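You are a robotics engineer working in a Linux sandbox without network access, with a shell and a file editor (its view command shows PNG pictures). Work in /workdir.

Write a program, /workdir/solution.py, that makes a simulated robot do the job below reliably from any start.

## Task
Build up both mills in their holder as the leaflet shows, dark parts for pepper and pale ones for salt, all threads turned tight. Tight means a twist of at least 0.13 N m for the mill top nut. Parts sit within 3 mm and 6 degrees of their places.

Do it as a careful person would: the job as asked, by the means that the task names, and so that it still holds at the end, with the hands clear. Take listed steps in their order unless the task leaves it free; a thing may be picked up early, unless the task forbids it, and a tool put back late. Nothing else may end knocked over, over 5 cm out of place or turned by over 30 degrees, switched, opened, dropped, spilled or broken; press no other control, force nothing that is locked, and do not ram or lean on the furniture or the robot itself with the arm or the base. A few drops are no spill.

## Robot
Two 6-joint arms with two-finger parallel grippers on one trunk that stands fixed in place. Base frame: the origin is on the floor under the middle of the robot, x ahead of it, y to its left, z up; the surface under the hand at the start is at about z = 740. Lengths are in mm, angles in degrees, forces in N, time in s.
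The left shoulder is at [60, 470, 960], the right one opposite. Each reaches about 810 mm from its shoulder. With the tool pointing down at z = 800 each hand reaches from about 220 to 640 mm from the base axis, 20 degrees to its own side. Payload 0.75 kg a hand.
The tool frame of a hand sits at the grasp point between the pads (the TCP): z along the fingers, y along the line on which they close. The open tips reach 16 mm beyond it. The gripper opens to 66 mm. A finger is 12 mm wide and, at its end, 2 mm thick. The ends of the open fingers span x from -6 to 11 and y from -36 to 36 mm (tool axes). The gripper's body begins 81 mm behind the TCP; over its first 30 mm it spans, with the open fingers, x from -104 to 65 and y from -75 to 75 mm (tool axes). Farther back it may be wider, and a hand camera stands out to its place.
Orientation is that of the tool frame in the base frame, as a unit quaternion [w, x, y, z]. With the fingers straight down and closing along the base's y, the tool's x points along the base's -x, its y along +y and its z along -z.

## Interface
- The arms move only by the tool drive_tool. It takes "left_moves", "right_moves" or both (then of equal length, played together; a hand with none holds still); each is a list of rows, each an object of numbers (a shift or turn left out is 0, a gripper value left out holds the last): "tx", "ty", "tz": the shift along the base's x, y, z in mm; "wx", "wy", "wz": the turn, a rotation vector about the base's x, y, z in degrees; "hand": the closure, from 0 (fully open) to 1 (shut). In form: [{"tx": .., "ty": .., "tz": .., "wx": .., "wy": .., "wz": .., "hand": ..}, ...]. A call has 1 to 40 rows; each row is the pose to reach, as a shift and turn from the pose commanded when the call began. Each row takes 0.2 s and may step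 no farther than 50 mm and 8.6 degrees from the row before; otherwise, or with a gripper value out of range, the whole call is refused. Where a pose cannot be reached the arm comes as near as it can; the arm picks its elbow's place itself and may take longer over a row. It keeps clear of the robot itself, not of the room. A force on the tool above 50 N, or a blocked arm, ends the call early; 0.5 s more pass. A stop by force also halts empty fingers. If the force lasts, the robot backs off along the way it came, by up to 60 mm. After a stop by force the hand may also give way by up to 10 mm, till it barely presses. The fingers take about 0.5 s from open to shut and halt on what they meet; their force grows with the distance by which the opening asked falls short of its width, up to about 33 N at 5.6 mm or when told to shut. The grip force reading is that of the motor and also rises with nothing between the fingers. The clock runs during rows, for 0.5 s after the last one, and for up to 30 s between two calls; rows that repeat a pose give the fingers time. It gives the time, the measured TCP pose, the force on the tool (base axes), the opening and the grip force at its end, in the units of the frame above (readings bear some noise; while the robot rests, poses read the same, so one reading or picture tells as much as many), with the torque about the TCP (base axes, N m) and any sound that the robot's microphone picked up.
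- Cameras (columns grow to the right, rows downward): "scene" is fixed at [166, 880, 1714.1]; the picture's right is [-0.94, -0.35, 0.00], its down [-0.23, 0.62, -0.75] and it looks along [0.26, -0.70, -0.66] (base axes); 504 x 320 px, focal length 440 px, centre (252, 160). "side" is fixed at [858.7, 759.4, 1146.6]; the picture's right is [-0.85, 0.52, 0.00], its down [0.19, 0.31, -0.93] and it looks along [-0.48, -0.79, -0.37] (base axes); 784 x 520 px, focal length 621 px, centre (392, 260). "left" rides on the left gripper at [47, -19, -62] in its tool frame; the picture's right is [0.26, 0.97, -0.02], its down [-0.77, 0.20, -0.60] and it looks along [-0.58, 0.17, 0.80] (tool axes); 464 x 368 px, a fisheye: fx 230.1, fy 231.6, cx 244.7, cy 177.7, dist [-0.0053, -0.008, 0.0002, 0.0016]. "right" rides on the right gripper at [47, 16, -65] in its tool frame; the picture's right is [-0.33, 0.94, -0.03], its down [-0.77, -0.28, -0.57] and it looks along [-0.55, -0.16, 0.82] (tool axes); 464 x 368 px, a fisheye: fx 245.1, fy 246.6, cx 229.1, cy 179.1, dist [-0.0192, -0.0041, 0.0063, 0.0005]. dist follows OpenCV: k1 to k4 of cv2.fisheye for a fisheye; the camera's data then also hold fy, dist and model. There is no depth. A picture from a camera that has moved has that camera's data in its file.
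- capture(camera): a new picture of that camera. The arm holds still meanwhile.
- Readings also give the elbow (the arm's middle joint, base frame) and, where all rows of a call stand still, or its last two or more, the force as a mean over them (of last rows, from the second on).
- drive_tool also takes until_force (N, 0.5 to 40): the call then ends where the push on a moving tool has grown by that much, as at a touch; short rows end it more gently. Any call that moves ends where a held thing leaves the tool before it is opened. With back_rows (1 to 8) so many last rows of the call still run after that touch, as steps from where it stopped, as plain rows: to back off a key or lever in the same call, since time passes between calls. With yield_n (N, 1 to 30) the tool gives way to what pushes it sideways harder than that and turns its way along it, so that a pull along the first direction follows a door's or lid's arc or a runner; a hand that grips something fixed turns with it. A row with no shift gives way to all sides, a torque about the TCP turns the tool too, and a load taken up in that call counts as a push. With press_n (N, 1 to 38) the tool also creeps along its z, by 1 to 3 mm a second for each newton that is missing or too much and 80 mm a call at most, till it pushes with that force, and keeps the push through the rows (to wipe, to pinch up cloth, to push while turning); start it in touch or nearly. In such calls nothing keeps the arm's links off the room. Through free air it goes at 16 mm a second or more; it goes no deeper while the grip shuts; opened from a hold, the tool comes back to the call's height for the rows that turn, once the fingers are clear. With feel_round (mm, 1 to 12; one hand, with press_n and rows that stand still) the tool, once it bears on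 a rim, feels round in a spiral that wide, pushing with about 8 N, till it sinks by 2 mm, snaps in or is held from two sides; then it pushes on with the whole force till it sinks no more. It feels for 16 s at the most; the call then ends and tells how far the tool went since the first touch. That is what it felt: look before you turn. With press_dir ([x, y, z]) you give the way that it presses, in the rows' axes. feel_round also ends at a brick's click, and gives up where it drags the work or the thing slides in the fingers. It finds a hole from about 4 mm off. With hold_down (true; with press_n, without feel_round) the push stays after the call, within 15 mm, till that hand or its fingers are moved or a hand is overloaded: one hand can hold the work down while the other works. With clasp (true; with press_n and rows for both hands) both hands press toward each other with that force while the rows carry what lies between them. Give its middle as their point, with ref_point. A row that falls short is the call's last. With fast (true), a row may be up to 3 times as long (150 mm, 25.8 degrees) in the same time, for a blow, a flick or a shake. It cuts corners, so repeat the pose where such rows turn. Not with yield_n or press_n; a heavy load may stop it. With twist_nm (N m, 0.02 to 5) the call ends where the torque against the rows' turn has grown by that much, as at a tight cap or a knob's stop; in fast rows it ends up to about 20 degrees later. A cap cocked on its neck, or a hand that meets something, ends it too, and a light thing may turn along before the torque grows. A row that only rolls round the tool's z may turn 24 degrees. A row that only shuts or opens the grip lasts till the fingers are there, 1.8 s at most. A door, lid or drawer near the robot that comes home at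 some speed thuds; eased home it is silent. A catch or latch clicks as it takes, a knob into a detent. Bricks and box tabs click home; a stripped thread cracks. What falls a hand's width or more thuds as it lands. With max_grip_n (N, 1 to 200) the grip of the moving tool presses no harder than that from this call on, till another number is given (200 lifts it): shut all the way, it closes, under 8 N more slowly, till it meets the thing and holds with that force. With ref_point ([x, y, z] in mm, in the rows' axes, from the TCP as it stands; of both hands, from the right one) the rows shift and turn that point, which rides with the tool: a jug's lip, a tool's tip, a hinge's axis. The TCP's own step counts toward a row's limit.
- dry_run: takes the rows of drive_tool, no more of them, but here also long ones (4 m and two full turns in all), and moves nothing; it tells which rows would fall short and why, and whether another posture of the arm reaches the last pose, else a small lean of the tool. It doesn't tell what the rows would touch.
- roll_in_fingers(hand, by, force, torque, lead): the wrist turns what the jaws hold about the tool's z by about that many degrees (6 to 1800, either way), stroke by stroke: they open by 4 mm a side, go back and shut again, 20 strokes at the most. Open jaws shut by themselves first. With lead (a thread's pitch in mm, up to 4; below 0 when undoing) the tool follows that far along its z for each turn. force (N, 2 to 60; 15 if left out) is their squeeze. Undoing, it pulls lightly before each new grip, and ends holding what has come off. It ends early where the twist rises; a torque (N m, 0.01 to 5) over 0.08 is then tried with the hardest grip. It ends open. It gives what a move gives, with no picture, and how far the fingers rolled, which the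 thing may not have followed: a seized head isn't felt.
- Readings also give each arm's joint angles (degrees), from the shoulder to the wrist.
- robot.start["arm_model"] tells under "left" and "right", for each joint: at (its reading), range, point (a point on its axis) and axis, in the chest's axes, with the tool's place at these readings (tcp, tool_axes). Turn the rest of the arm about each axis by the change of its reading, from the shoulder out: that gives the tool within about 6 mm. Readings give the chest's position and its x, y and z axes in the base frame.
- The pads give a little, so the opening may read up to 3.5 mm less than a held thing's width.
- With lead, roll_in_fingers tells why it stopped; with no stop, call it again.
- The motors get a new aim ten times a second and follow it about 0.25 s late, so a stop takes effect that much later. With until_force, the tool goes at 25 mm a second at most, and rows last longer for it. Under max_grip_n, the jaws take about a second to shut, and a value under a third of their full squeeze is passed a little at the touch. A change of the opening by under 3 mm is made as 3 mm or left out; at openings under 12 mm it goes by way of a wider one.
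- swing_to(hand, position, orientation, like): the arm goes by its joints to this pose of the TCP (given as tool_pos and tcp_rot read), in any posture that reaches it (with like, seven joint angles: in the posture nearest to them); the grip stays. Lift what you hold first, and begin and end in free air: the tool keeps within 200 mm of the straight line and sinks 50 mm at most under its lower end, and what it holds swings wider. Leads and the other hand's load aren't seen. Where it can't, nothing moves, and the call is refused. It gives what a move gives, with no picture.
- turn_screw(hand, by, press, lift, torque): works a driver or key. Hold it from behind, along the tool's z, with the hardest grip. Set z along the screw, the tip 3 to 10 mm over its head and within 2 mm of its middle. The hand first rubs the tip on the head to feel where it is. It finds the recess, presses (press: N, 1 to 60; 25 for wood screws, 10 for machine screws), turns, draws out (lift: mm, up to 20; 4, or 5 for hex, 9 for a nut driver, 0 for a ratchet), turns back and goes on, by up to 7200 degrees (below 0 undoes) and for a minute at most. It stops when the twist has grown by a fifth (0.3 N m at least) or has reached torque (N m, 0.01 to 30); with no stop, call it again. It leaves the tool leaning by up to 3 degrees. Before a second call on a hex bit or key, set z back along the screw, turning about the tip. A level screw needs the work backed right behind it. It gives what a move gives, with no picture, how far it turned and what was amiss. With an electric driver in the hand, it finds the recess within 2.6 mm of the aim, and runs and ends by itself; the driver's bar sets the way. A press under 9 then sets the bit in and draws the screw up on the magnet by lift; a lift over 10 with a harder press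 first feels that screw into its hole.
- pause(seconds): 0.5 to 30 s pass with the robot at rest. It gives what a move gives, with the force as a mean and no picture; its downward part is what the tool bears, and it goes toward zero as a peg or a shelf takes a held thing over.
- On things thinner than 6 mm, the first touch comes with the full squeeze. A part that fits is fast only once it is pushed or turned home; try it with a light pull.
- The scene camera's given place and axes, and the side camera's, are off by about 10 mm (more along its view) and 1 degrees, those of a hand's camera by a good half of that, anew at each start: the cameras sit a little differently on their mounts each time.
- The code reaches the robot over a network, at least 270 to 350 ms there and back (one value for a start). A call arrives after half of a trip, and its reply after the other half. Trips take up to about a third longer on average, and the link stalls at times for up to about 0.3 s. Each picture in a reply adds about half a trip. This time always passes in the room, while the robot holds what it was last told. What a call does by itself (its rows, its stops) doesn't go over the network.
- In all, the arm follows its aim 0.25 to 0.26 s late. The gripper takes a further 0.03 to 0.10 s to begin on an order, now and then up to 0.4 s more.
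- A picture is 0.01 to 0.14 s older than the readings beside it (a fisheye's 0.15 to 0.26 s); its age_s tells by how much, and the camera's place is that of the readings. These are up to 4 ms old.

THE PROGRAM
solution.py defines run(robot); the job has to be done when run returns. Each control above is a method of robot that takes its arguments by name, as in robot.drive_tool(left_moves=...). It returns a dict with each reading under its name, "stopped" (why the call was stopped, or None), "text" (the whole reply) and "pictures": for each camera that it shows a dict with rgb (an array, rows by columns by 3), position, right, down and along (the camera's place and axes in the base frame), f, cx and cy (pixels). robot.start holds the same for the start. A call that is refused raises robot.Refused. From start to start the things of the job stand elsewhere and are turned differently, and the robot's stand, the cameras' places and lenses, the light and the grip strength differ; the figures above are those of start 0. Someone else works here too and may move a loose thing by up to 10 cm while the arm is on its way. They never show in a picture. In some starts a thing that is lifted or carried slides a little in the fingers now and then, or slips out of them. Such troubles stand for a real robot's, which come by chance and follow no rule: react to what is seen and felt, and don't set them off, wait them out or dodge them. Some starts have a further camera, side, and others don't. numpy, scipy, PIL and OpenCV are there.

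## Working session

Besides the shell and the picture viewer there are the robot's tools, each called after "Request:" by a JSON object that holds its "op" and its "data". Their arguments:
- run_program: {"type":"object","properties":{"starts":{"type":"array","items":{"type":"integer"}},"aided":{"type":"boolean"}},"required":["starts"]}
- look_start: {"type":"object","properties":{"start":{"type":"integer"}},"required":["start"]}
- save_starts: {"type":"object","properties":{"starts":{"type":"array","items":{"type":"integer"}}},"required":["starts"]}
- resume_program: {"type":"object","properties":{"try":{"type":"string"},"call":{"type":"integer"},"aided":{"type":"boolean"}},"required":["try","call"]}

Start 0 reads:
time_s: 0.0
left_tool_pos: [339.7, 94.3, 986.5]
left_tcp_rot: [-0.005, 0.002, 1.0, 0.008]
left_contact_force: [0.1, -0.3, -0.2]
left_moment: [-0.02, -0.02, 0.0]
left_finger_gap: 65.9
left_finger_force: 0.0
left_joint angles: [53.4, 23.3, 0.0, 71.7, 0.0, 86.2, 53.1]
left_elbow: [163.0, 330.9, 1212.1]
right_tool_pos: [320.2, -147.4, 1024.0]
right_tcp_rot: [-0.004, -0.003, 1.0, -0.006]
right_contact_force: [0.9, 0.5, 0.3]
right_moment: [0.02, -0.03, -0.04]
right_finger_gap: 65.9
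right_finger_force: 0.1
right_joint angles: [51.1, 11.4, 0.0, 82.1, 0.0, 87.3, 50.8]
right_elbow: [134.1, -378.1, 1242.2]
chest position: [0.0, 0.0, 960.0]
chest axes: [[1.0, 0.0, 0.0], [0.0, 1.0, 0.0], [0.0, 0.0, 1.0]]
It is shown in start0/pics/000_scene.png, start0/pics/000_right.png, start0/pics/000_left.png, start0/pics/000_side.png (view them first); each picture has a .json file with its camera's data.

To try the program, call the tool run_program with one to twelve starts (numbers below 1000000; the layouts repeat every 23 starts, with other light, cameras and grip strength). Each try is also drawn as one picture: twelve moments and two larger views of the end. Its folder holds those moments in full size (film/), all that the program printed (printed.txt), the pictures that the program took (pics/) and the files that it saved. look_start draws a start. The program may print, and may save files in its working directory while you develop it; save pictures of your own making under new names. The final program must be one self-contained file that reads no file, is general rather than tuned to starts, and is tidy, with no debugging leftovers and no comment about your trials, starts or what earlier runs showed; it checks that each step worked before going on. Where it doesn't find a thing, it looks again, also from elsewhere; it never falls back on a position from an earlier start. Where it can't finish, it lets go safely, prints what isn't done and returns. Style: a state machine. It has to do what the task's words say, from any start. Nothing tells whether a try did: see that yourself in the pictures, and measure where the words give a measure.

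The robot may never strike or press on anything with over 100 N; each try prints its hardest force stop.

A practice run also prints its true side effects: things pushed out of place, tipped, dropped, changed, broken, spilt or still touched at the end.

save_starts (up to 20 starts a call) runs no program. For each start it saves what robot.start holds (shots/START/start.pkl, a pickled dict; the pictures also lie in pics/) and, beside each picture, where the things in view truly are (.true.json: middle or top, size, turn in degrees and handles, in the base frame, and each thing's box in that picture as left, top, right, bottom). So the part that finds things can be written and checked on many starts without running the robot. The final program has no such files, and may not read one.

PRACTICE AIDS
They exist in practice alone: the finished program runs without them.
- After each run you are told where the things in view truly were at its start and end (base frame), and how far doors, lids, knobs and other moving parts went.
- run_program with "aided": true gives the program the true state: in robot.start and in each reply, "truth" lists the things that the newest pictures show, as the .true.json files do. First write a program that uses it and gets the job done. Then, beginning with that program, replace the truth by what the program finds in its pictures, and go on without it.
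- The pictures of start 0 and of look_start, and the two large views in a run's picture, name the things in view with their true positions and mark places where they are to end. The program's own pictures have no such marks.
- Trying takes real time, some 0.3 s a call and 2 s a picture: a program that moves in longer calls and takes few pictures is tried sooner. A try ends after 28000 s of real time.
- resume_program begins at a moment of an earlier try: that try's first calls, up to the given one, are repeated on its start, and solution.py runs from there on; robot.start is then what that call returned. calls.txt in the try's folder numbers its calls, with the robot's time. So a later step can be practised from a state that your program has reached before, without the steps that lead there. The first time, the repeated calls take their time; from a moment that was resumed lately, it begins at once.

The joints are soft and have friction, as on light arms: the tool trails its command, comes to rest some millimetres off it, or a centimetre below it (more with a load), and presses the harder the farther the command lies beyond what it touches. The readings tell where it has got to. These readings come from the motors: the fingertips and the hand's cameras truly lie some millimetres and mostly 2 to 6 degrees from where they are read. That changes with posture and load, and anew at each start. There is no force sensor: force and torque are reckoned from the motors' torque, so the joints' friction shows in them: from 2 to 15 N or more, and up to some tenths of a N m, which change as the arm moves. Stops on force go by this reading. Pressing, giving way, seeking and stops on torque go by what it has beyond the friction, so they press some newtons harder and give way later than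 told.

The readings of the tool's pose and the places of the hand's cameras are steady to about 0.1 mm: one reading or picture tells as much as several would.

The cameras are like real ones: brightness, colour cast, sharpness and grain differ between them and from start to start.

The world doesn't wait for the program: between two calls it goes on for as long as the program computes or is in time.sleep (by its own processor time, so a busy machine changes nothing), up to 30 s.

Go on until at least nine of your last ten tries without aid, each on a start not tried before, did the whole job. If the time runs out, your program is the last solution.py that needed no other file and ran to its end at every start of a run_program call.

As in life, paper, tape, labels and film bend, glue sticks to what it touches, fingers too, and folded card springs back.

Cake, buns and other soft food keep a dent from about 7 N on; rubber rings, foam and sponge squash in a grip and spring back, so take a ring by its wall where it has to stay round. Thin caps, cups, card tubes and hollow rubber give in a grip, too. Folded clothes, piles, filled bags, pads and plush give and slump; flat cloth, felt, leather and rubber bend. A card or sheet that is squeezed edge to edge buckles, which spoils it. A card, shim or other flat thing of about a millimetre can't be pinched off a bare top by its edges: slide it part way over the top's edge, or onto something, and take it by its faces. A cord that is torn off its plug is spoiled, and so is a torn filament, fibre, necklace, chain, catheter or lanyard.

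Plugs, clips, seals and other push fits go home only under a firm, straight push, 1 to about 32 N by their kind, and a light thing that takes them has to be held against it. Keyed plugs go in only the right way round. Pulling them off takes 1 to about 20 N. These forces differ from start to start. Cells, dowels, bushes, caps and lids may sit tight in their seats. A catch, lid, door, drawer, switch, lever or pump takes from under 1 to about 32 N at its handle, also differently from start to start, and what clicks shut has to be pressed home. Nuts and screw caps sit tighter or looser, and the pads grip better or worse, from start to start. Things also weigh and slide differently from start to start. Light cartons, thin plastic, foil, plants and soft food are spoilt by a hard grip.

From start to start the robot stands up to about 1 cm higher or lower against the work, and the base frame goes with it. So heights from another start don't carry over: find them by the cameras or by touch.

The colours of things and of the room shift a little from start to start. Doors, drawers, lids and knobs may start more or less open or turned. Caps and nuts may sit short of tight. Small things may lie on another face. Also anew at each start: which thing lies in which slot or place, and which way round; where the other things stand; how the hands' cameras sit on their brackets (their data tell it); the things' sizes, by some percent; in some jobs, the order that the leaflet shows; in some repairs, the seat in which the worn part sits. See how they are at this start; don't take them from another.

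```bash
cd /workdir; ls -laR . | head -50; cat start0/pics/*.json; nproc; python3 -V
```

```text
.:
total 16
drwxr-xr-x  4 agent agent 4096 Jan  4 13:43 .
drwxr-xr-x 22 root  root  4096 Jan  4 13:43 ..
drwxr-xr-x  2 agent agent 4096 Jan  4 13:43 pics
drwxr-xr-x  3 agent agent 4096 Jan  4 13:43 start0

./pics:
total 8
drwxr-xr-x 2 agent agent 4096 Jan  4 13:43 .
drwxr-xr-x 4 agent agent 4096 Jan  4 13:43 ..

./start0:
total 12
drwxr-xr-x 3 agent agent 4096 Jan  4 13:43 .
drwxr-xr-x 4 agent agent 4096 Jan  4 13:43 ..
drwxr-xr-x 2 agent agent 4096 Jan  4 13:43 pics

./start0/pics:
total 1364
drwxr-xr-x 2 agent agent   4096 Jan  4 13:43 .
drwxr-xr-x 3 agent agent   4096 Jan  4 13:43 ..
-rw-r--r-- 1 agent agent    270 Jan  1  1970 000_left.json
-rw-r--r-- 1 agent agent 220755 Jan  1  1970 000_left.png
-rw-r--r-- 1 agent agent    275 Jan  1  1970 000_right.json
-rw-r--r-- 1 agent agent 231117 Jan  1  1970 000_right.png
-rw-r--r-- 1 agent agent    196 Jan  1  1970 000_scene.json
-rw-r--r-- 1 agent agent 304568 Jan  1  1970 000_scene.png
-rw-r--r-- 1 agent agent    195 Jan  1  1970 000_side.json
-rw-r--r-- 1 agent agent 606313 Jan  1  1970 000_side.png
{"position": [293.9, 75.3, 1049.2], "right": [-0.2573, 0.9656, 0.037], "down": [0.7804, 0.1852, 0.5973], "along": [0.5699, 0.1825, -0.8012], "f": 230.1, "cx": 244.7, "cy": 177.7, "fy": 231.6, "dist": [-0.0053, -0.008, 0.0002, 0.0016], "model": "fisheye", "age_s": 0.258}{"position": [273.1, -130.6, 1089.6], "right": [0.3215, 0.9467, 0.0153], "down": [0.7764, -0.2728, 0.5682], "along": [0.5421, -0.1707, -0.8228], "f": 245.1, "cx": 229.1, "cy": 179.1, "fy": 246.6, "dist": [-0.0192, -0.0041, 0.0063, 0.0005], "model": "fisheye", "age_s": 0.212}{"position": [166.0, 880.0, 1714.1], "right": [-0.9375, -0.3479, 0.0], "down": [-0.2309, 0.6222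, -0.748], "along": [0.2602, -0.7013, -0.6637], "f": 439.6, "cx": 252.0, "cy": 160.0, "age_s": 0.099}{"position": [858.7, 759.4, 1146.6], "right": [-0.8547, 0.5191, 0.0], "down": [0.191, 0.3145, -0.9298], "along": [-0.4826, -0.7948, -0.3679], "f": 620.9, "cx": 392.0, "cy": 260.0, "age_s": 0.056}2
Python 3.13.15
```

View /workdir/start0/pics/000_scene.png

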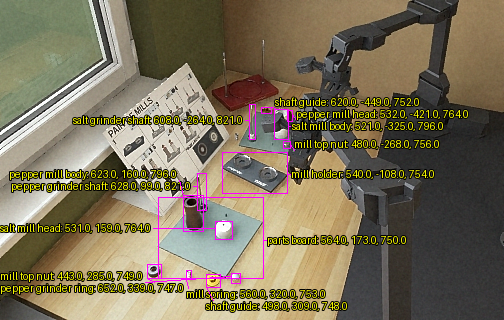

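View /workdir/start0/pics/000_right.png

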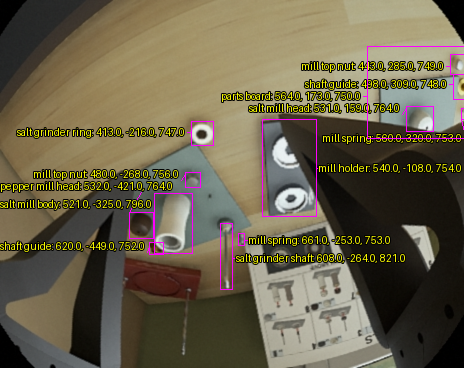

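View /workdir/start0/pics/000_left.png

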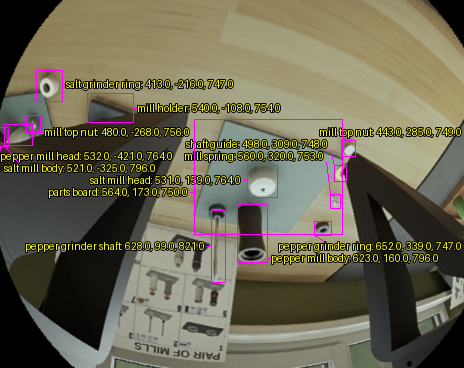

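View /workdir/start0/pics/000_side.png

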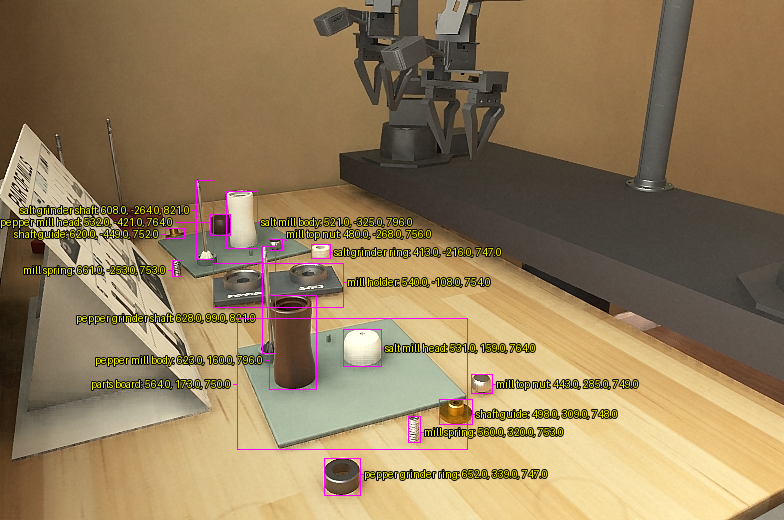

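Request:
{"op": "save_starts", "data": {"starts": [0,1,2,3,4,5,6,7,8,9,10,11,12,13,14,15,16,17,18,19]}}

```text
shots/0: start.pkl, pics/000_scene.true.json, pics/000_right.true.json, pics/000_left.true.json, pics/000_side.true.json
shots/1: start.pkl, pics/000_scene.true.json, pics/000_right.true.json, pics/000_left.true.json, pics/000_side.true.json
shots/2: start.pkl, pics/000_scene.true.json, pics/000_right.true.json, pics/000_left.true.json, pics/000_side.true.json
shots/3: start.pkl, pics/000_scene.true.json, pics/000_right.true.json, pics/000_left.true.json, pics/000_side.true.json
start 4: the simulator could not run this start; take another
shots/5: start.pkl, pics/000_scene.true.json, pics/000_right.true.json, pics/000_left.true.json, pics/000_side.true.json
shots/6: start.pkl, pics/000_scene.true.json, pics/000_right.true.json, pics/000_left.true.json, pics/000_side.true.json
shots/7: start.pkl, pics/000_scene.true.json, pics/000_right.true.json, pics/000_left.true.json, pics/000_side.true.json
shots/8: start.pkl, pics/000_scene.true.json, pics/000_right.true.json, pics/000_left.true.json, pics/000_side.true.json
shots/9: start.pkl, pics/000_scene.true.json, pics/000_right.true.json, pics/000_left.true.json, pics/000_side.true.json
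shots/10: start.pkl, pics/000_scene.true.json, pics/000_right.true.json, pics/000_left.true.json, pics/000_side.true.json
shots/11: start.pkl, pics/000_scene.true.json, pics/000_right.true.json, pics/000_left.true.json, pics/000_side.true.json
shots/12: start.pkl, pics/000_scene.true.json, pics/000_right.true.json, pics/000_left.true.json, pics/000_side.true.json
shots/13: start.pkl, pics/000_scene.true.json, pics/000_right.true.json, pics/000_left.true.json, pics/000_side.true.json
shots/14: start.pkl, pics/000_scene.true.json, pics/000_right.true.json, pics/000_left.true.json, pics/000_side.true.json
start 15: the simulator could not run this start; take another
shots/16: start.pkl, pics/000_scene.true.json, pics/000_right.true.json, pics/000_left.true.json, pics/000_side.true.json
shots/17: start.pkl, pics/000_scene.true.json, pics/000_right.true.json, pics/000_left.true.json, pics/000_side.true.json
shots/18: start.pkl, pics/000_scene.true.json, pics/000_right.true.json, pics/000_left.true.json, pics/000_side.true.json
shots/19: start.pkl, pics/000_scene.true.json, pics/000_right.true.json, pics/000_left.true.json, pics/000_side.true.json
```

Request:
{"op": "look_start", "data": {"start": 1}}

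```text
time_s: 0.0
left_tool_pos: [387.7, 152.3, 962.5]
left_tcp_rot: [-0.006, 0.002, 1.0, 0.007]
left_contact_force: [0.3, 0.6, 0.1]
left_moment: [0.07, 0.03, -0.04]
left_finger_gap: 66.0
left_finger_force: 0.1
left_joint angles: [44.1, 21.5, 0.0, 79.2, -0.1, 80.4, 43.9]
left_elbow: [178.9, 355.0, 1217.1]
right_tool_pos: [325.6, -134.6, 998.2]
right_tcp_rot: [-0.004, -0.003, 1.0, -0.006]
right_contact_force: [-1.0, 0.0, 0.7]
right_moment: [-0.02, 0.0, 0.01]
right_finger_gap: 66.0
right_finger_force: 0.1
right_joint angles: [51.6, 14.6, 0.0, 82.5, 0.0, 83.8, 51.3]
right_elbow: [143.0, -364.6, 1235.1]
chest position: [0.1, -0.1, 959.9]
chest axes: [[1.0, 0.0, 0.0], [0.0, 1.0, 0.0], [0.0, 0.0, 1.0]]
pictures: runs/002_start1/pics/000_scene.png, runs/002_start1/pics/000_right.png, runs/002_start1/pics/000_left.png, runs/002_start1/pics/000_side.png
```

```bash
cd /workdir; ls shots/0 shots/0/pics; cat shots/0/pics/000_side.true.json; python3 -c "
import pickle
d=pickle.load(open('shots/0/start.pkl','rb'))
for k,v in d.items():
    if k=='pictures':
        for c,p in v.items(): print(c,{a:(b if a!='rgb' else b.shape) for a,b in p.items()})
    else: print(k,v)
"; pip list 2>/dev/null; free -g; which gcc g++ cc
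```

```text
shots/0:
pics
start.pkl

shots/0/pics:
000_left.json
000_left.png
000_left.true.json
000_right.json
000_right.png
000_right.true.json
000_scene.json
000_scene.png
000_scene.true.json
000_side.json
000_side.png
000_side.true.json
{"time_s": 0.0, "things": [{"name": "mill holder", "centre": [540.0, -108.0, 754.0], "size": [196.0, 93.0, 28.0], "yaw": 165.0, "tilt": 0, "foot_top_z": [740.0, 768.0], "box": [213, 263, 343, 307]}, {"name": "pepper grinder shaft", "centre": [628.0, 99.0, 821.0], "size": [24.0, 23.0, 148.0], "yaw": -120.0, "tilt": 0, "foot_top_z": [747.0, 895.0], "box": [262, 246, 275, 353]}, {"name": "pepper grinder ring", "centre": [652.0, 339.0, 747.0], "size": [32.0, 32.0, 15.0], "yaw": 70.0, "tilt": 0, "foot_top_z": [740.0, 755.0], "box": [324, 458, 360, 495]}, {"name": "mill spring", "centre": [560.0, 320.0, 753.0], "size": [11.0, 11.0, 26.0], "yaw": -175.0, "tilt": 0, "foot_top_z": [740.0, 766.0], "box": [408, 416, 420, 442]}, {"name": "pepper mill body", "centre": [623.0, 160.0, 796.0], "size": [47.0, 47.0, 98.0], "yaw": 171.0, "tilt": 0, "foot_top_z": [747.0, 845.0], "box": [269, 295, 316, 389]}, {"name": "shaft guide", "centre": [498.0, 309.0, 748.0], "size": [35.0, 35.0, 16.0], "yaw": -5.0, "tilt": 0, "foot_top_z": [740.0, 756.0], "box": [439, 399, 472, 424]}, {"name": "pepper mill head", "centre": [532.0, -421.0, 764.0], "size": [46.0, 46.0, 34.0], "yaw": 67.0, "tilt": 0, "foot_top_z": [747.0, 781.0], "box": [210, 214, 230, 235]}, {"name": "salt grinder shaft", "centre": [608.0, -264.0, 821.0], "size": [24.0, 23.0, 148.0], "yaw": -167.0, "tilt": 0, "foot_top_z": [747.0, 895.0], "box": [196, 180, 213, 259]}, {"name": "salt grinder ring", "centre": [413.0, -216.0, 747.0], "size": [32.0, 32.0, 15.0], "yaw": -140.0, "tilt": 0, "foot_top_z": [740.0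, 755.0], "box": [311, 244, 330, 258]}, {"name": "mill spring", "centre": [661.0, -253.0, 753.0], "size": [11.0, 11.0, 26.0], "yaw": 31.0, "tilt": 0, "foot_top_z": [740.0, 766.0], "box": [172, 260, 181, 276]}, {"name": "salt mill body", "centre": [521.0, -325.0, 796.0], "size": [47.0, 47.0, 98.0], "yaw": 31.0, "tilt": 0, "foot_top_z": [747.0, 845.0], "box": [226, 191, 257, 248]}, {"name": "shaft guide", "centre": [620.0, -449.0, 752.0], "size": [35.0, 35.0, 16.0], "yaw": 134.0, "tilt": 15, "foot_top_z": [738.0, 766.0], "box": [165, 228, 184, 238]}, {"name": "salt mill head", "centre": [531.0, 159.0, 764.0], "size": [46.0, 46.0, 34.0], "yaw": 104.0, "tilt": 0, "foot_top_z": [747.0, 781.0], "box": [343, 329, 381, 366]}, {"name": "mill top nut", "centre": [443.0, 285.0, 749.0], "size": [23.0, 23.0, 17.0], "yaw": 145.0, "tilt": 0, "foot_top_z": [740.0, 757.0], "box": [471, 374, 492, 393]}, {"name": "mill top nut", "centre": [480.0, -268.0, 756.0], "size": [23.0, 23.0, 17.0], "yaw": -58.0, "tilt": 0, "foot_top_z": [747.0, 765.0], "box": [269, 239, 282, 250]}, {"name": "parts board", "centre": [564.0, 173.0, 750.0], "size": [214.0, 219.0, 20.0], "yaw": -97.0, "tilt": 0, "foot_top_z": [740.0, 760.0], "box": [237, 318, 467, 449]}]}stopped None
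text time_s: 0.0
left_tool_pos: [339.7, 94.3, 986.5]
left_tcp_rot: [-0.005, 0.002, 1.0, 0.008]
left_contact_force: [0.1, -0.3, -0.2]
left_moment: [-0.02, -0.02, 0.0]
left_finger_gap: 65.9
left_finger_force: 0.0
left_joint angles: [53.4, 23.3, 0.0, 71.7, 0.0, 86.2, 53.1]
left_elbow: [163.0, 330.9, 1212.1]
right_tool_pos: [320.2, -147.4, 1024.0]
right_tcp_rot: [-0.004, -0.003, 1.0, -0.006]
right_contact_force: [0.9, 0.5, 0.3]
right_moment: [0.02, -0.03, -0.04]
right_finger_gap: 65.9
right_finger_force: 0.1
right_joint angles: [51.1, 11.4, 0.0, 82.1, 0.0, 87.3, 50.8]
right_elbow: [134.1, -378.1, 1242.2]
chest position: [0.0, 0.0, 960.0]
chest axes: [[1.0, 0.0, 0.0], [0.0, 1.0, 0.0], [0.0, 0.0, 1.0]]
time_s 0.0
left_tool_pos [339.7, 94.3, 986.5]
left_tcp_rot [-0.005, 0.002, 1.0, 0.008]
left_contact_force [0.1, -0.3, -0.2]
left_moment [-0.02, -0.02, 0.0]
left_finger_gap 65.9
left_finger_force 0.0
left_joint angles [53.4, 23.3, 0.0, 71.7, 0.0, 86.2, 53.1]
left_elbow [163.0, 330.9, 1212.1]
right_tool_pos [320.2, -147.4, 1024.0]
right_tcp_rot [-0.004, -0.003, 1.0, -0.006]
right_contact_force [0.9, 0.5, 0.3]
right_moment [0.02, -0.03, -0.04]
right_finger_gap 65.9
right_finger_force 0.1
right_joint angles [51.1, 11.4, 0.0, 82.1, 0.0, 87.3, 50.8]
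right_elbow [134.1, -378.1, 1242.2]
chest position [0.0, 0.0, 960.0]
chest axes [[1.0, 0.0, 0.0], [0.0, 1.0, 0.0], [0.0, 0.0, 1.0]]
scene {'position': array([ 166. ,  880. , 1714.1]), 'right': array([-0.9375, -0.3479,  0.    ]), 'down': array([-0.2309,  0.6222, -0.748 ]), 'along': array([ 0.2602, -0.7013, -0.6637]), 'f': 439.6, 'cx': 252.0, 'cy': 160.0, 'age_s': 0.099, 'rgb': (320, 504, 3)}
right {'position': array([ 273.1, -130.6, 1089.6]), 'right': array([0.3215, 0.9467, 0.0153]), 'down': array([ 0.7764, -0.2728,  0.5682]), 'along': array([ 0.5421, -0.1707, -0.8228]), 'f': 245.1, 'cx': 229.1, 'cy': 179.1, 'fy': 246.6, 'dist': array([-0.0192, -0.0041,  0.0063,  0.0005]), 'model': 'fisheye', 'age_s': 0.212, 'rgb': (368, 464, 3)}
left {'position': array([ 293.9,   75.3, 1049.2]), 'right': array([-0.2573,  0.9656,  0.037 ]), 'down': array([0.7804, 0.1852, 0.5973]), 'along': array([ 0.5699,  0.1825, -0.8012]), 'f': 230.1, 'cx': 244.7, 'cy': 177.7, 'fy': 231.6, 'dist': array([-0.0053, -0.008 ,  0.0002,  0.0016]), 'model': 'fisheye', 'age_s': 0.258, 'rgb': (368, 464, 3)}
side {'position': array([ 858.7,  759.4, 1146.6]), 'right': array([-0.8547,  0.5191,  0.    ]), 'down': array([ 0.191 ,  0.3145, -0.9298]), 'along': array([-0.4826, -0.7948, -0.3679]), 'f': 620.9, 'cx': 392.0, 'cy': 260.0, 'age_s': 0.056, 'rgb': (520, 784, 3)}
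arm_model {'left': {'at': [53.36, 23.28, 0.0, 71.67, -0.01, 86.17, 53.09], 'range': [[-175.0, 175.0], [-104.0, 70.0], [0.0, 0.0], [2.0, 178.0], [-175.0, 175.0], [-105.0, 126.0], [-175.0, 175.0]], 'point': [[60.0, 470.0, -48.0], [60.0, 470.0, 0.0], [60.0, 470.0, 0.0], [163.4, 331.0, 252.0], [282.3, 171.1, 234.8], [341.8, 91.1, 226.2], [340.6, 92.8, 121.4]], 'axis': [[0.0, 0.0, -1.0], [0.8024, 0.5968, 0.0], [0.0, 0.0, 0.0], [0.8024, 0.5968, 0.0], [-0.5945, 0.7994, 0.0862], [0.8024, 0.5968, 0.0002], [0.0115, -0.0157, 0.9998]], 'slides': [False, False, False, False, False, False, False], 'tcp': [339.6, 94.3, 26.5], 'tool_axes': [[-0.9999, 0.0039, 0.0107], [0.004, 0.9999, 0.0156], [-0.0107, 0.0157, -0.9998]]}, 'right': {'at': [51.12, 11.44, 0.0, 82.1, 0.03, 87.35, 50.8], 'range': [[-175.0, 175.0], [-104.0, 70.0], [0.0, 0.0], [2.0, 178.0], [-175.0, 175.0], [-105.0, 126.0], [-175.0, 175.0]], 'point': [[60.0, -470.0, -48.1], [60.0, -470.0, 0.0], [60.0, -470.0, 0.0], [134.0, -378.3, 282.2], [259.3, -222.9, 269.9], [321.9, -145.2, 263.7], [320.9, -146.4, 159.0]], 'axis': [[0.0, 0.0, 1.0], [-0.7784, 0.6277, 0.0], [0.0, 0.0, 0.0], [-0.7784, 0.6277, 0.0], [0.6265, 0.7769, -0.0617], [-0.7784, 0.6278, 0.0005], [-0.0101, -0.0118, -0.9999]], 'slides': [False, False, False, False, False, False, False], 'tcp': [320.0, -147.5, 64.0], 'tool_axes': [[-0.9999, -0.0047, 0.0093], [-0.0048, 0.9999, -0.0117], [-0.0093, -0.0118, -0.9999]]}}
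               total        used        free      shared  buff/cache   available
Mem:               3           0           3           0           0           3
Swap:              0           0           0which: no gcc in (/usr/local/sbin:/usr/local/bin:/usr/sbin:/usr/bin:/sbin:/bin)
which: no g++ in (/usr/local/sbin:/usr/local/bin:/usr/sbin:/usr/bin:/sbin:/bin)
which: no cc in (/usr/local/sbin:/usr/local/bin:/usr/sbin:/usr/bin:/sbin:/bin)
```

View /workdir/runs/002_start1/pics/000_side.png

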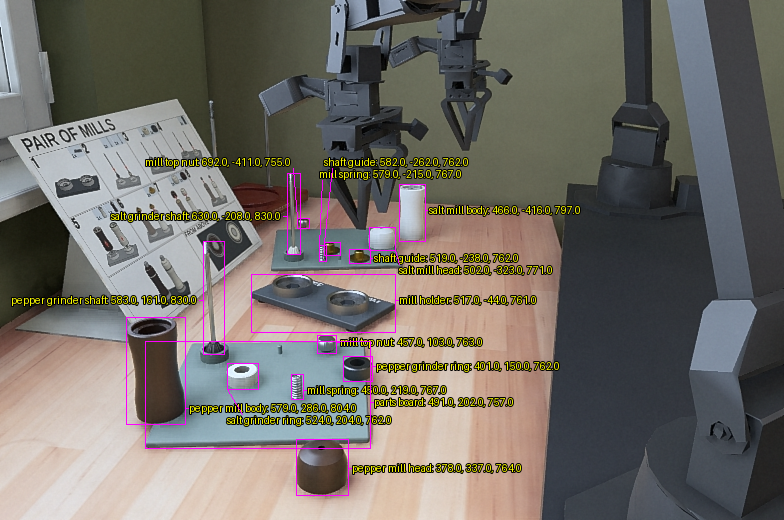

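Request:
{"op": "save_starts", "data": {"starts": [20,21,22,27,38,23,24,25,26,28]}}

```text
shots/20: start.pkl, pics/000_scene.true.json, pics/000_right.true.json, pics/000_left.true.json, pics/000_side.true.json
shots/21: start.pkl, pics/000_scene.true.json, pics/000_right.true.json, pics/000_left.true.json, pics/000_side.true.json
shots/22: start.pkl, pics/000_scene.true.json, pics/000_right.true.json, pics/000_left.true.json, pics/000_side.true.json
shots/27: start.pkl, pics/000_scene.true.json, pics/000_right.true.json, pics/000_left.true.json, pics/000_side.true.json
shots/38: start.pkl, pics/000_scene.true.json, pics/000_right.true.json, pics/000_left.true.json, pics/000_side.true.json
shots/23: start.pkl, pics/000_scene.true.json, pics/000_right.true.json, pics/000_left.true.json, pics/000_side.true.json
shots/24: start.pkl, pics/000_scene.true.json, pics/000_right.true.json, pics/000_left.true.json, pics/000_side.true.json
shots/25: start.pkl, pics/000_scene.true.json, pics/000_right.true.json, pics/000_left.true.json, pics/000_side.true.json
shots/26: start.pkl, pics/000_scene.true.json, pics/000_right.true.json, pics/000_left.true.json, pics/000_side.true.json
shots/28: start.pkl, pics/000_scene.true.json, pics/000_right.true.json, pics/000_left.true.json, pics/000_side.true.json
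```

```bash
cd /workdir; mkdir -p tools view; cat > tools/common.py <<'E'
import json,glob,pickle,os
import numpy as np
def truth(s):
    seen={}
    for f in sorted(glob.glob(f'/workdir/shots/{s}/pics/*.true.json')):
        for t in json.load(open(f))['things']:
            seen[(t['name'],tuple(t['centre']))]=t
    return sorted(seen.values(),key=lambda t:t['name'])
def starts():
    return sorted(int(x) for x in os.listdir('/workdir/shots'))
E
python3 - <<'E'
import sys; sys.path.insert(0,'tools')
from common import *
import cv2, scipy, PIL
print(cv2.__version__,scipy.__version__,np.__version__)
for s in [0,23,1,24,2,3]:
    print('---',s)
    for t in truth(s):
        print(f"{t['name']:22s}",t['centre'],t['size'],t['yaw'],t['tilt'],t['foot_top_z'],{k:v for k,v in t.items() if k not in('name','centre','size','yaw','tilt','foot_top_z','box')})
ims=[cv2.imread(f'shots/{s}/pics/000_scene.png') for s in starts()]
for s,i in zip(starts(),ims): cv2.putText(i,str(s),(5,25),0,0.9,(0,255,255),2)
print([i.shape for i in ims])
E
```

```text
4.12.0 1.16.1 2.3.5
--- 0
mill holder            [540.0, -108.0, 754.0] [196.0, 93.0, 28.0] 165.0 0 [740.0, 768.0] {}
mill spring            [560.0, 320.0, 753.0] [11.0, 11.0, 26.0] -175.0 0 [740.0, 766.0] {}
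mill spring            [661.0, -253.0, 753.0] [11.0, 11.0, 26.0] 31.0 0 [740.0, 766.0] {}
mill top nut           [443.0, 285.0, 749.0] [23.0, 23.0, 17.0] 145.0 0 [740.0, 757.0] {}
mill top nut           [480.0, -268.0, 756.0] [23.0, 23.0, 17.0] -58.0 0 [747.0, 765.0] {}
parts board            [564.0, 173.0, 750.0] [214.0, 219.0, 20.0] -97.0 0 [740.0, 760.0] {}
pepper grinder ring    [652.0, 339.0, 747.0] [32.0, 32.0, 15.0] 70.0 0 [740.0, 755.0] {}
pepper grinder shaft   [628.0, 99.0, 821.0] [24.0, 23.0, 148.0] -120.0 0 [747.0, 895.0] {}
pepper mill body       [623.0, 160.0, 796.0] [47.0, 47.0, 98.0] 171.0 0 [747.0, 845.0] {}
pepper mill head       [532.0, -421.0, 764.0] [46.0, 46.0, 34.0] 67.0 0 [747.0, 781.0] {}
salt grinder ring      [413.0, -216.0, 747.0] [32.0, 32.0, 15.0] -140.0 0 [740.0, 755.0] {}
salt grinder shaft     [608.0, -264.0, 821.0] [24.0, 23.0, 148.0] -167.0 0 [747.0, 895.0] {}
salt mill body         [521.0, -325.0, 796.0] [47.0, 47.0, 98.0] 31.0 0 [747.0, 845.0] {}
salt mill head         [531.0, 159.0, 764.0] [46.0, 46.0, 34.0] 104.0 0 [747.0, 781.0] {}
shaft guide            [498.0, 309.0, 748.0] [35.0, 35.0, 16.0] -5.0 0 [740.0, 756.0] {}
shaft guide            [620.0, -449.0, 752.0] [35.0, 35.0, 16.0] 134.0 15 [738.0, 766.0] {}
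--- 23
mill holder            [540.0, -108.0, 754.0] [196.0, 93.0, 28.0] 165.0 0 [740.0, 768.0] {}
mill spring            [560.0, 320.0, 753.0] [11.0, 11.0, 26.0] -175.0 0 [740.0, 766.0] {}
mill spring            [661.0, -253.0, 753.0] [11.0, 11.0, 26.0] 31.0 0 [740.0, 766.0] {}
mill top nut           [443.0, 285.0, 749.0] [23.0, 23.0, 17.0] 145.0 0 [740.0, 757.0] {}
mill top nut           [480.0, -268.0, 756.0] [23.0, 23.0, 17.0] -58.0 0 [747.0, 765.0] {}
parts board            [539.0, -334.0, 750.0] [214.0, 219.0, 20.0] -86.0 0 [740.0, 760.0] {}
pepper grinder ring    [652.0, 339.0, 747.0] [32.0, 32.0, 15.0] 70.0 0 [740.0, 755.0] {}
pepper grinder shaft   [628.0, 99.0, 821.0] [24.0, 23.0, 148.0] -120.0 0 [747.0, 895.0] {}
pepper mill body       [623.0, 160.0, 796.0] [47.0, 47.0, 98.0] 171.0 0 [747.0, 845.0] {}
pepper mill head       [532.0, -421.0, 764.0] [46.0, 46.0, 34.0] 67.0 0 [747.0, 781.0] {}
salt grinder ring      [412.0, -219.0, 747.0] [32.0, 32.0, 15.0] -142.0 0 [740.0, 755.0] {}
salt grinder shaft     [608.0, -264.0, 821.0] [24.0, 23.0, 148.0] -167.0 0 [747.0, 895.0] {}
salt mill body         [521.0, -325.0, 796.0] [47.0, 47.0, 98.0] 31.0 0 [747.0, 845.0] {}
salt mill head         [531.0, 159.0, 764.0] [46.0, 46.0, 34.0] 104.0 0 [747.0, 781.0] {}
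shaft guide            [497.0, 309.0, 748.0] [35.0, 35.0, 16.0] -5.0 0 [740.0, 756.0] {}
shaft guide            [620.0, -449.0, 752.0] [35.0, 35.0, 16.0] 134.0 15 [738.0, 766.0] {}
--- 1
mill holder            [517.0, -44.0, 761.0] [201.0, 96.0, 29.0] -20.0 0 [746.0, 775.0] {}
mill spring            [450.0, 219.0, 767.0] [11.0, 11.0, 27.0] -145.0 0 [754.0, 781.0] {}
mill spring            [579.0, -215.0, 767.0] [11.0, 11.0, 27.0] 61.0 0 [754.0, 781.0] {}
mill top nut           [457.0, 103.0, 763.0] [24.0, 24.0, 18.0] 73.0 0 [754.0, 772.0] {}
mill top nut           [692.0, -411.0, 755.0] [24.0, 24.0, 18.0] 148.0 0 [746.0, 764.0] {}
parts board            [491.0, 202.0, 757.0] [220.0, 225.0, 21.0] -72.0 0 [746.0, 767.0] {}
pepper grinder ring    [401.0, 150.0, 762.0] [33.0, 33.0, 15.0] -169.0 0 [754.0, 769.0] {}
pepper grinder shaft   [583.0, 161.0, 830.0] [25.0, 24.0, 152.0] -14.0 0 [754.0, 906.0] {}
pepper mill body       [579.0, 286.0, 804.0] [48.0, 48.0, 101.0] 48.0 0 [754.0, 855.0] {}
pepper mill head       [378.0, 337.0, 764.0] [47.0, 47.0, 34.0] -24.0 0 [746.0, 781.0] {}
salt grinder ring      [524.0, 204.0, 762.0] [33.0, 33.0, 15.0] 143.0 0 [754.0, 769.0] {}
salt grinder shaft     [630.0, -208.0, 830.0] [25.0, 24.0, 152.0] -48.0 0 [754.0, 906.0] {}
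salt mill body         [466.0, -416.0, 797.0] [48.0, 48.0, 101.0] -66.0 0 [746.0, 847.0] {}
salt mill head         [502.0, -323.0, 771.0] [47.0, 47.0, 34.0] -160.0 0 [754.0, 788.0] {}
shaft guide            [519.0, -238.0, 762.0] [36.0, 36.0, 16.0] -67.0 0 [754.0, 770.0] {}
shaft guide            [582.0, -262.0, 762.0] [36.0, 36.0, 16.0] 135.0 0 [754.0, 770.0] {}
--- 24
mill holder            [517.0, -44.0, 761.0] [201.0, 96.0, 29.0] -20.0 0 [746.0, 775.0] {}
mill spring            [450.0, 218.0, 767.0] [11.0, 11.0, 27.0] -145.0 0 [754.0, 781.0] {}
mill spring            [579.0, -216.0, 767.0] [11.0, 11.0, 27.0] 61.0 0 [754.0, 781.0] {}
mill top nut           [457.0, 103.0, 763.0] [24.0, 24.0, 18.0] 73.0 0 [754.0, 772.0] {}
mill top nut           [692.0, -411.0, 755.0] [24.0, 24.0, 18.0] 148.0 0 [746.0, 764.0] {}
parts board            [491.0, 201.0, 757.0] [220.0, 225.0, 21.0] -72.0 0 [746.0, 767.0] {}
pepper grinder ring    [401.0, 150.0, 762.0] [33.0, 33.0, 15.0] -169.0 0 [754.0, 769.0] {}
pepper grinder shaft   [583.0, 161.0, 830.0] [25.0, 24.0, 152.0] -14.0 0 [754.0, 906.0] {}
pepper mill body       [579.0, 286.0, 804.0] [48.0, 48.0, 101.0] 48.0 0 [754.0, 855.0] {}
pepper mill head       [378.0, 337.0, 764.0] [47.0, 47.0, 34.0] -24.0 0 [746.0, 781.0] {}
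salt grinder ring      [524.0, 204.0, 762.0] [33.0, 33.0, 15.0] 143.0 0 [754.0, 769.0] {}
salt grinder shaft     [630.0, -209.0, 830.0] [25.0, 24.0, 152.0] -48.0 0 [754.0, 906.0] {}
salt mill body         [466.0, -416.0, 797.0] [48.0, 48.0, 101.0] -66.0 0 [746.0, 847.0] {}
salt mill head         [502.0, -323.0, 771.0] [47.0, 47.0, 34.0] -160.0 0 [754.0, 788.0] {}
shaft guide            [519.0, -238.0, 762.0] [36.0, 36.0, 16.0] -67.0 0 [754.0, 770.0] {}
shaft guide            [582.0, -262.0, 762.0] [36.0, 36.0, 16.0] 135.0 0 [754.0, 770.0] {}
--- 2
mill holder            [514.0, -52.0, 764.0] [208.0, 99.0, 30.0] 133.0 0 [749.0, 779.0] {}
mill spring            [415.0, 251.0, 771.0] [12.0, 12.0, 28.0] -83.0 0 [757.0, 785.0] {}
mill spring            [480.0, -342.0, 771.0] [12.0, 12.0, 28.0] 58.0 0 [757.0, 785.0] {}
mill top nut           [591.0, 228.0, 766.0] [25.0, 25.0, 18.0] 21.0 0 [757.0, 776.0] {}
mill top nut           [445.0, -251.0, 766.0] [25.0, 25.0, 18.0] 118.0 0 [757.0, 776.0] {}
parts board            [529.0, 217.0, 760.0] [228.0, 233.0, 22.0] -81.0 0 [749.0, 771.0] {}
pepper grinder ring    [459.0, 136.0, 765.0] [34.0, 34.0, 16.0] -55.0 0 [757.0, 773.0] {}
pepper grinder shaft   [604.0, -206.0, 836.0] [25.0, 25.0, 157.0] 179.0 0 [757.0, 914.0] {}
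pepper mill body       [478.0, 371.0, 801.0] [50.0, 50.0, 104.0] 6.0 0 [749.0, 853.0] {}
pepper mill head       [638.0, -388.0, 775.0] [49.0, 49.0, 36.0] 59.0 0 [757.0, 793.0] {}
salt grinder ring      [664.0, -222.0, 762.0] [34.0, 34.0, 16.0] 101.0 18 [749.0, 776.0] {}
salt grinder shaft     [617.0, 160.0, 836.0] [25.0, 25.0, 157.0] 121.0 0 [757.0, 914.0] {}
salt mill body         [638.0, -304.0, 809.0] [50.0, 50.0, 104.0] -88.0 0 [757.0, 861.0] {}
salt mill head         [491.0, 209.0, 775.0] [49.0, 49.0, 36.0] -34.0 0 [757.0, 793.0] {}
shaft guide            [577.0, 346.0, 764.0] [37.0, 37.0, 17.0] -43.0 21 [747.0, 781.0] {}
shaft guide            [437.0, -404.0, 758.0] [37.0, 37.0, 17.0] 75.0 0 [749.0, 766.0] {}
--- 3
mill holder            [494.0, -87.0, 745.0] [205.0, 98.0, 29.0] 32.0 0 [730.0, 759.0] {}
mill spring            [428.0, 322.0, 744.0] [12.0, 12.0, 27.0] 0.0 0 [730.0, 757.0] {}
mill spring            [576.0, -443.0, 752.0] [12.0, 12.0, 27.0] 47.0 0 [738.0, 765.0] {}
mill top nut           [478.0, 168.0, 747.0] [24.0, 24.0, 18.0] -69.0 0 [738.0, 756.0] {}
mill top nut           [382.0, -455.0, 739.0] [24.0, 24.0, 18.0] -80.0 0 [730.0, 748.0] {}
parts board            [507.0, 169.0, 741.0] [225.0, 230.0, 22.0] -92.0 0 [730.0, 752.0] {}
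pepper grinder ring    [482.0, -276.0, 746.0] [34.0, 34.0, 16.0] -177.0 0 [738.0, 753.0] {}
pepper grinder shaft   [582.0, 99.0, 815.0] [25.0, 25.0, 155.0] 173.0 0 [738.0, 893.0] {}
pepper mill body       [410.0, 147.0, 789.0] [49.0, 49.0, 103.0] -74.0 0 [738.0, 841.0] {}
pepper mill head       [382.0, 268.0, 753.0] [48.0, 48.0, 35.0] -22.0 14 [729.0, 777.0] {}
salt grinder ring      [560.0, 155.0, 746.0] [34.0, 34.0, 16.0] 25.0 0 [738.0, 753.0] {}
salt grinder shaft     [586.0, -276.0, 815.0] [25.0, 25.0, 155.0] -122.0 0 [738.0, 893.0] {}
salt mill body         [618.0, -376.0, 789.0] [49.0, 49.0, 103.0] -172.0 0 [738.0, 841.0] {}
salt mill head         [507.0, -393.0, 755.0] [48.0, 48.0, 35.0] 82.0 0 [738.0, 773.0] {}
shaft guide            [535.0, 316.0, 738.0] [37.0, 37.0, 17.0] 24.0 0 [730.0, 747.0] {}
shaft guide            [434.0, -368.0, 746.0] [37.0, 37.0, 17.0] 57.0 0 [738.0, 754.0] {}
[(320, 504, 3), (320, 504, 3), (320, 504, 3), (320, 504, 3), (320, 504, 3), (320, 504, 3), (320, 504, 3), (320, 504, 3), (320, 504, 3), (320, 504, 3), (320, 504, 3), (320, 504, 3), (320, 504, 3), (320, 504, 3), (320, 504, 3), (320, 504, 3), (320, 504, 3), (320, 504, 3), (320, 504, 3), (320, 504, 3), (320, 504, 3), (320, 504, 3), (320, 504, 3), (320, 504, 3), (320, 504, 3), (320, 504, 3), (320, 504, 3), (320, 504, 3)]
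```

```bash
cd /workdir; python3 - <<'E'
import sys; sys.path.insert(0,'tools')
from common import *
import cv2
S=[s for s in starts() if s<23 or s in (27,38)]
ims=[]
for s in S:
    im=np.full((330,500,3),255,np.uint8)
    P=lambda x,y:(int(250-y*0.45),int(330-(x-200)*0.45-30))
    for t in truth(s):
        x,y,z=t['centre']; n=t['name']
        if n in('mill holder','parts board'):
            a=np.radians(t['yaw']); u=np.array([np.cos(a),np.sin(a)]); v=np.array([-u[1],u[0]])
            pts=[P(*(np.array([x,y])+i*u*t['size'][0]/2+j*v*t['size'][1]/2)) for i,j in((1,1),(1,-1),(-1,-1),(-1,1))]
            cv2.polylines(im,[np.array(pts)],True,(0,120,0),1)
            if n=='mill holder': cv2.line(im,P(x,y),P(*(np.array([x,y])+u*90)),(0,0,255),1)
        else:
            col=(0,0,0) if 'pepper' in n else (255,100,0) if 'salt' in n else (0,120,200)
            cv2.circle(im,P(x,y),int(t['size'][0]/2*.45),col,-1 if t['tilt']>3 else 1)
            cv2.putText(im,n.split()[-1][:3]+(str(t['tilt']) if t['tilt'] else ''),P(x,y-20),0,0.35,col,1)
    cv2.putText(im,str(s),(5,25),0,0.9,(0,0,255),2)
    cv2.line(im,P(300,-500),P(300,500),(200,200,200),1);cv2.line(im,P(700,-500),P(700,500),(200,200,200),1);cv2.line(im,P(300,0),P(700,0),(200,200,200),1)
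    ims.append(im[10:270])
    tt=truth(s)
    print(s,len(tt),[t['size'] for t in tt if t['name']=='mill holder'],[(t['centre'],t['yaw']) for t in tt if t['name']=='mill holder'],[(t['name'],t['tilt']) for t in tt if t['tilt']], os.path.exists(f'shots/{s}/pics/000_side.png'))
while len(ims)%4: ims.append(ims[0]*0)
cv2.imwrite('view/layouts.png',np.vstack([np.hstack(ims[i:i+4]) for i in range(0,len(ims),4)]))
E
```

```text
0 16 [[196.0, 93.0, 28.0]] [([540.0, -108.0, 754.0], 165.0)] [('shaft guide', 15)] True
1 16 [[201.0, 96.0, 29.0]] [([517.0, -44.0, 761.0], -20.0)] [] True
2 16 [[208.0, 99.0, 30.0]] [([514.0, -52.0, 764.0], 133.0)] [('salt grinder ring', 18), ('shaft guide', 21)] True
3 16 [[205.0, 98.0, 29.0]] [([494.0, -87.0, 745.0], 32.0)] [('pepper mill head', 14)] True
5 16 [[209.0, 99.0, 30.0]] [([512.0, -58.0, 746.0], -82.0)] [] True
6 16 [[202.0, 96.0, 29.0]] [([493.0, 30.0, 761.0], 40.0)] [('shaft guide', 15)] True
7 16 [[199.0, 95.0, 28.0]] [([540.0, -50.0, 753.0], -3.0)] [('salt mill body', 90)] True
8 16 [[204.0, 97.0, 29.0]] [([552.0, -46.0, 759.0], 120.0)] [('mill top nut', 83), ('pepper mill head', 11), ('salt grinder ring', 22), ('salt mill body', 90), ('shaft guide', 24)] True
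9 16 [[199.0, 95.0, 28.0]] [([534.0, -18.0, 764.0], 158.0)] [] True
10 16 [[195.0, 93.0, 28.0]] [([557.0, -28.0, 755.0], -61.0)] [('salt mill body', 90)] True
11 16 [[202.0, 96.0, 29.0]] [([532.0, -167.0, 752.0], -7.0)] [] True
12 16 [[202.0, 96.0, 29.0]] [([511.0, -68.0, 750.0], -93.0)] [] True
13 16 [[206.0, 98.0, 29.0]] [([518.0, -84.0, 756.0], -172.0)] [('salt mill body', 71)] True
14 16 [[201.0, 96.0, 29.0]] [([519.0, -34.0, 759.0], -178.0)] [] True
16 16 [[196.0, 93.0, 28.0]] [([503.0, -99.0, 745.0], 152.0)] [('shaft guide', 17)] True
17 16 [[208.0, 99.0, 30.0]] [([595.0, -204.0, 760.0], -20.0)] [('salt grinder ring', 22)] True
18 16 [[207.0, 98.0, 30.0]] [([557.0, -3.0, 745.0], -95.0)] [('mill top nut', 14)] True
19 16 [[198.0, 94.0, 28.0]] [([537.0, -53.0, 749.0], -152.0)] [('salt grinder ring', 14)] True
20 16 [[197.0, 94.0, 28.0]] [([537.0, 50.0, 749.0], 9.0)] [('pepper mill head', 10), ('salt grinder ring', 15)] True
21 16 [[207.0, 99.0, 30.0]] [([543.0, -114.0, 758.0], 36.0)] [] True
22 16 [[202.0, 96.0, 29.0]] [([575.0, -98.0, 747.0], 33.0)] [] True
27 16 [[200.0, 95.0, 29.0]] [([554.0, -89.0, 754.0], -114.0)] [('pepper mill head', 14), ('salt mill body', 90)] True
38 16 [[202.0, 96.0, 29.0]] [([473.0, -30.0, 746.0], -17.0)] [('salt mill body', 90)] True
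```

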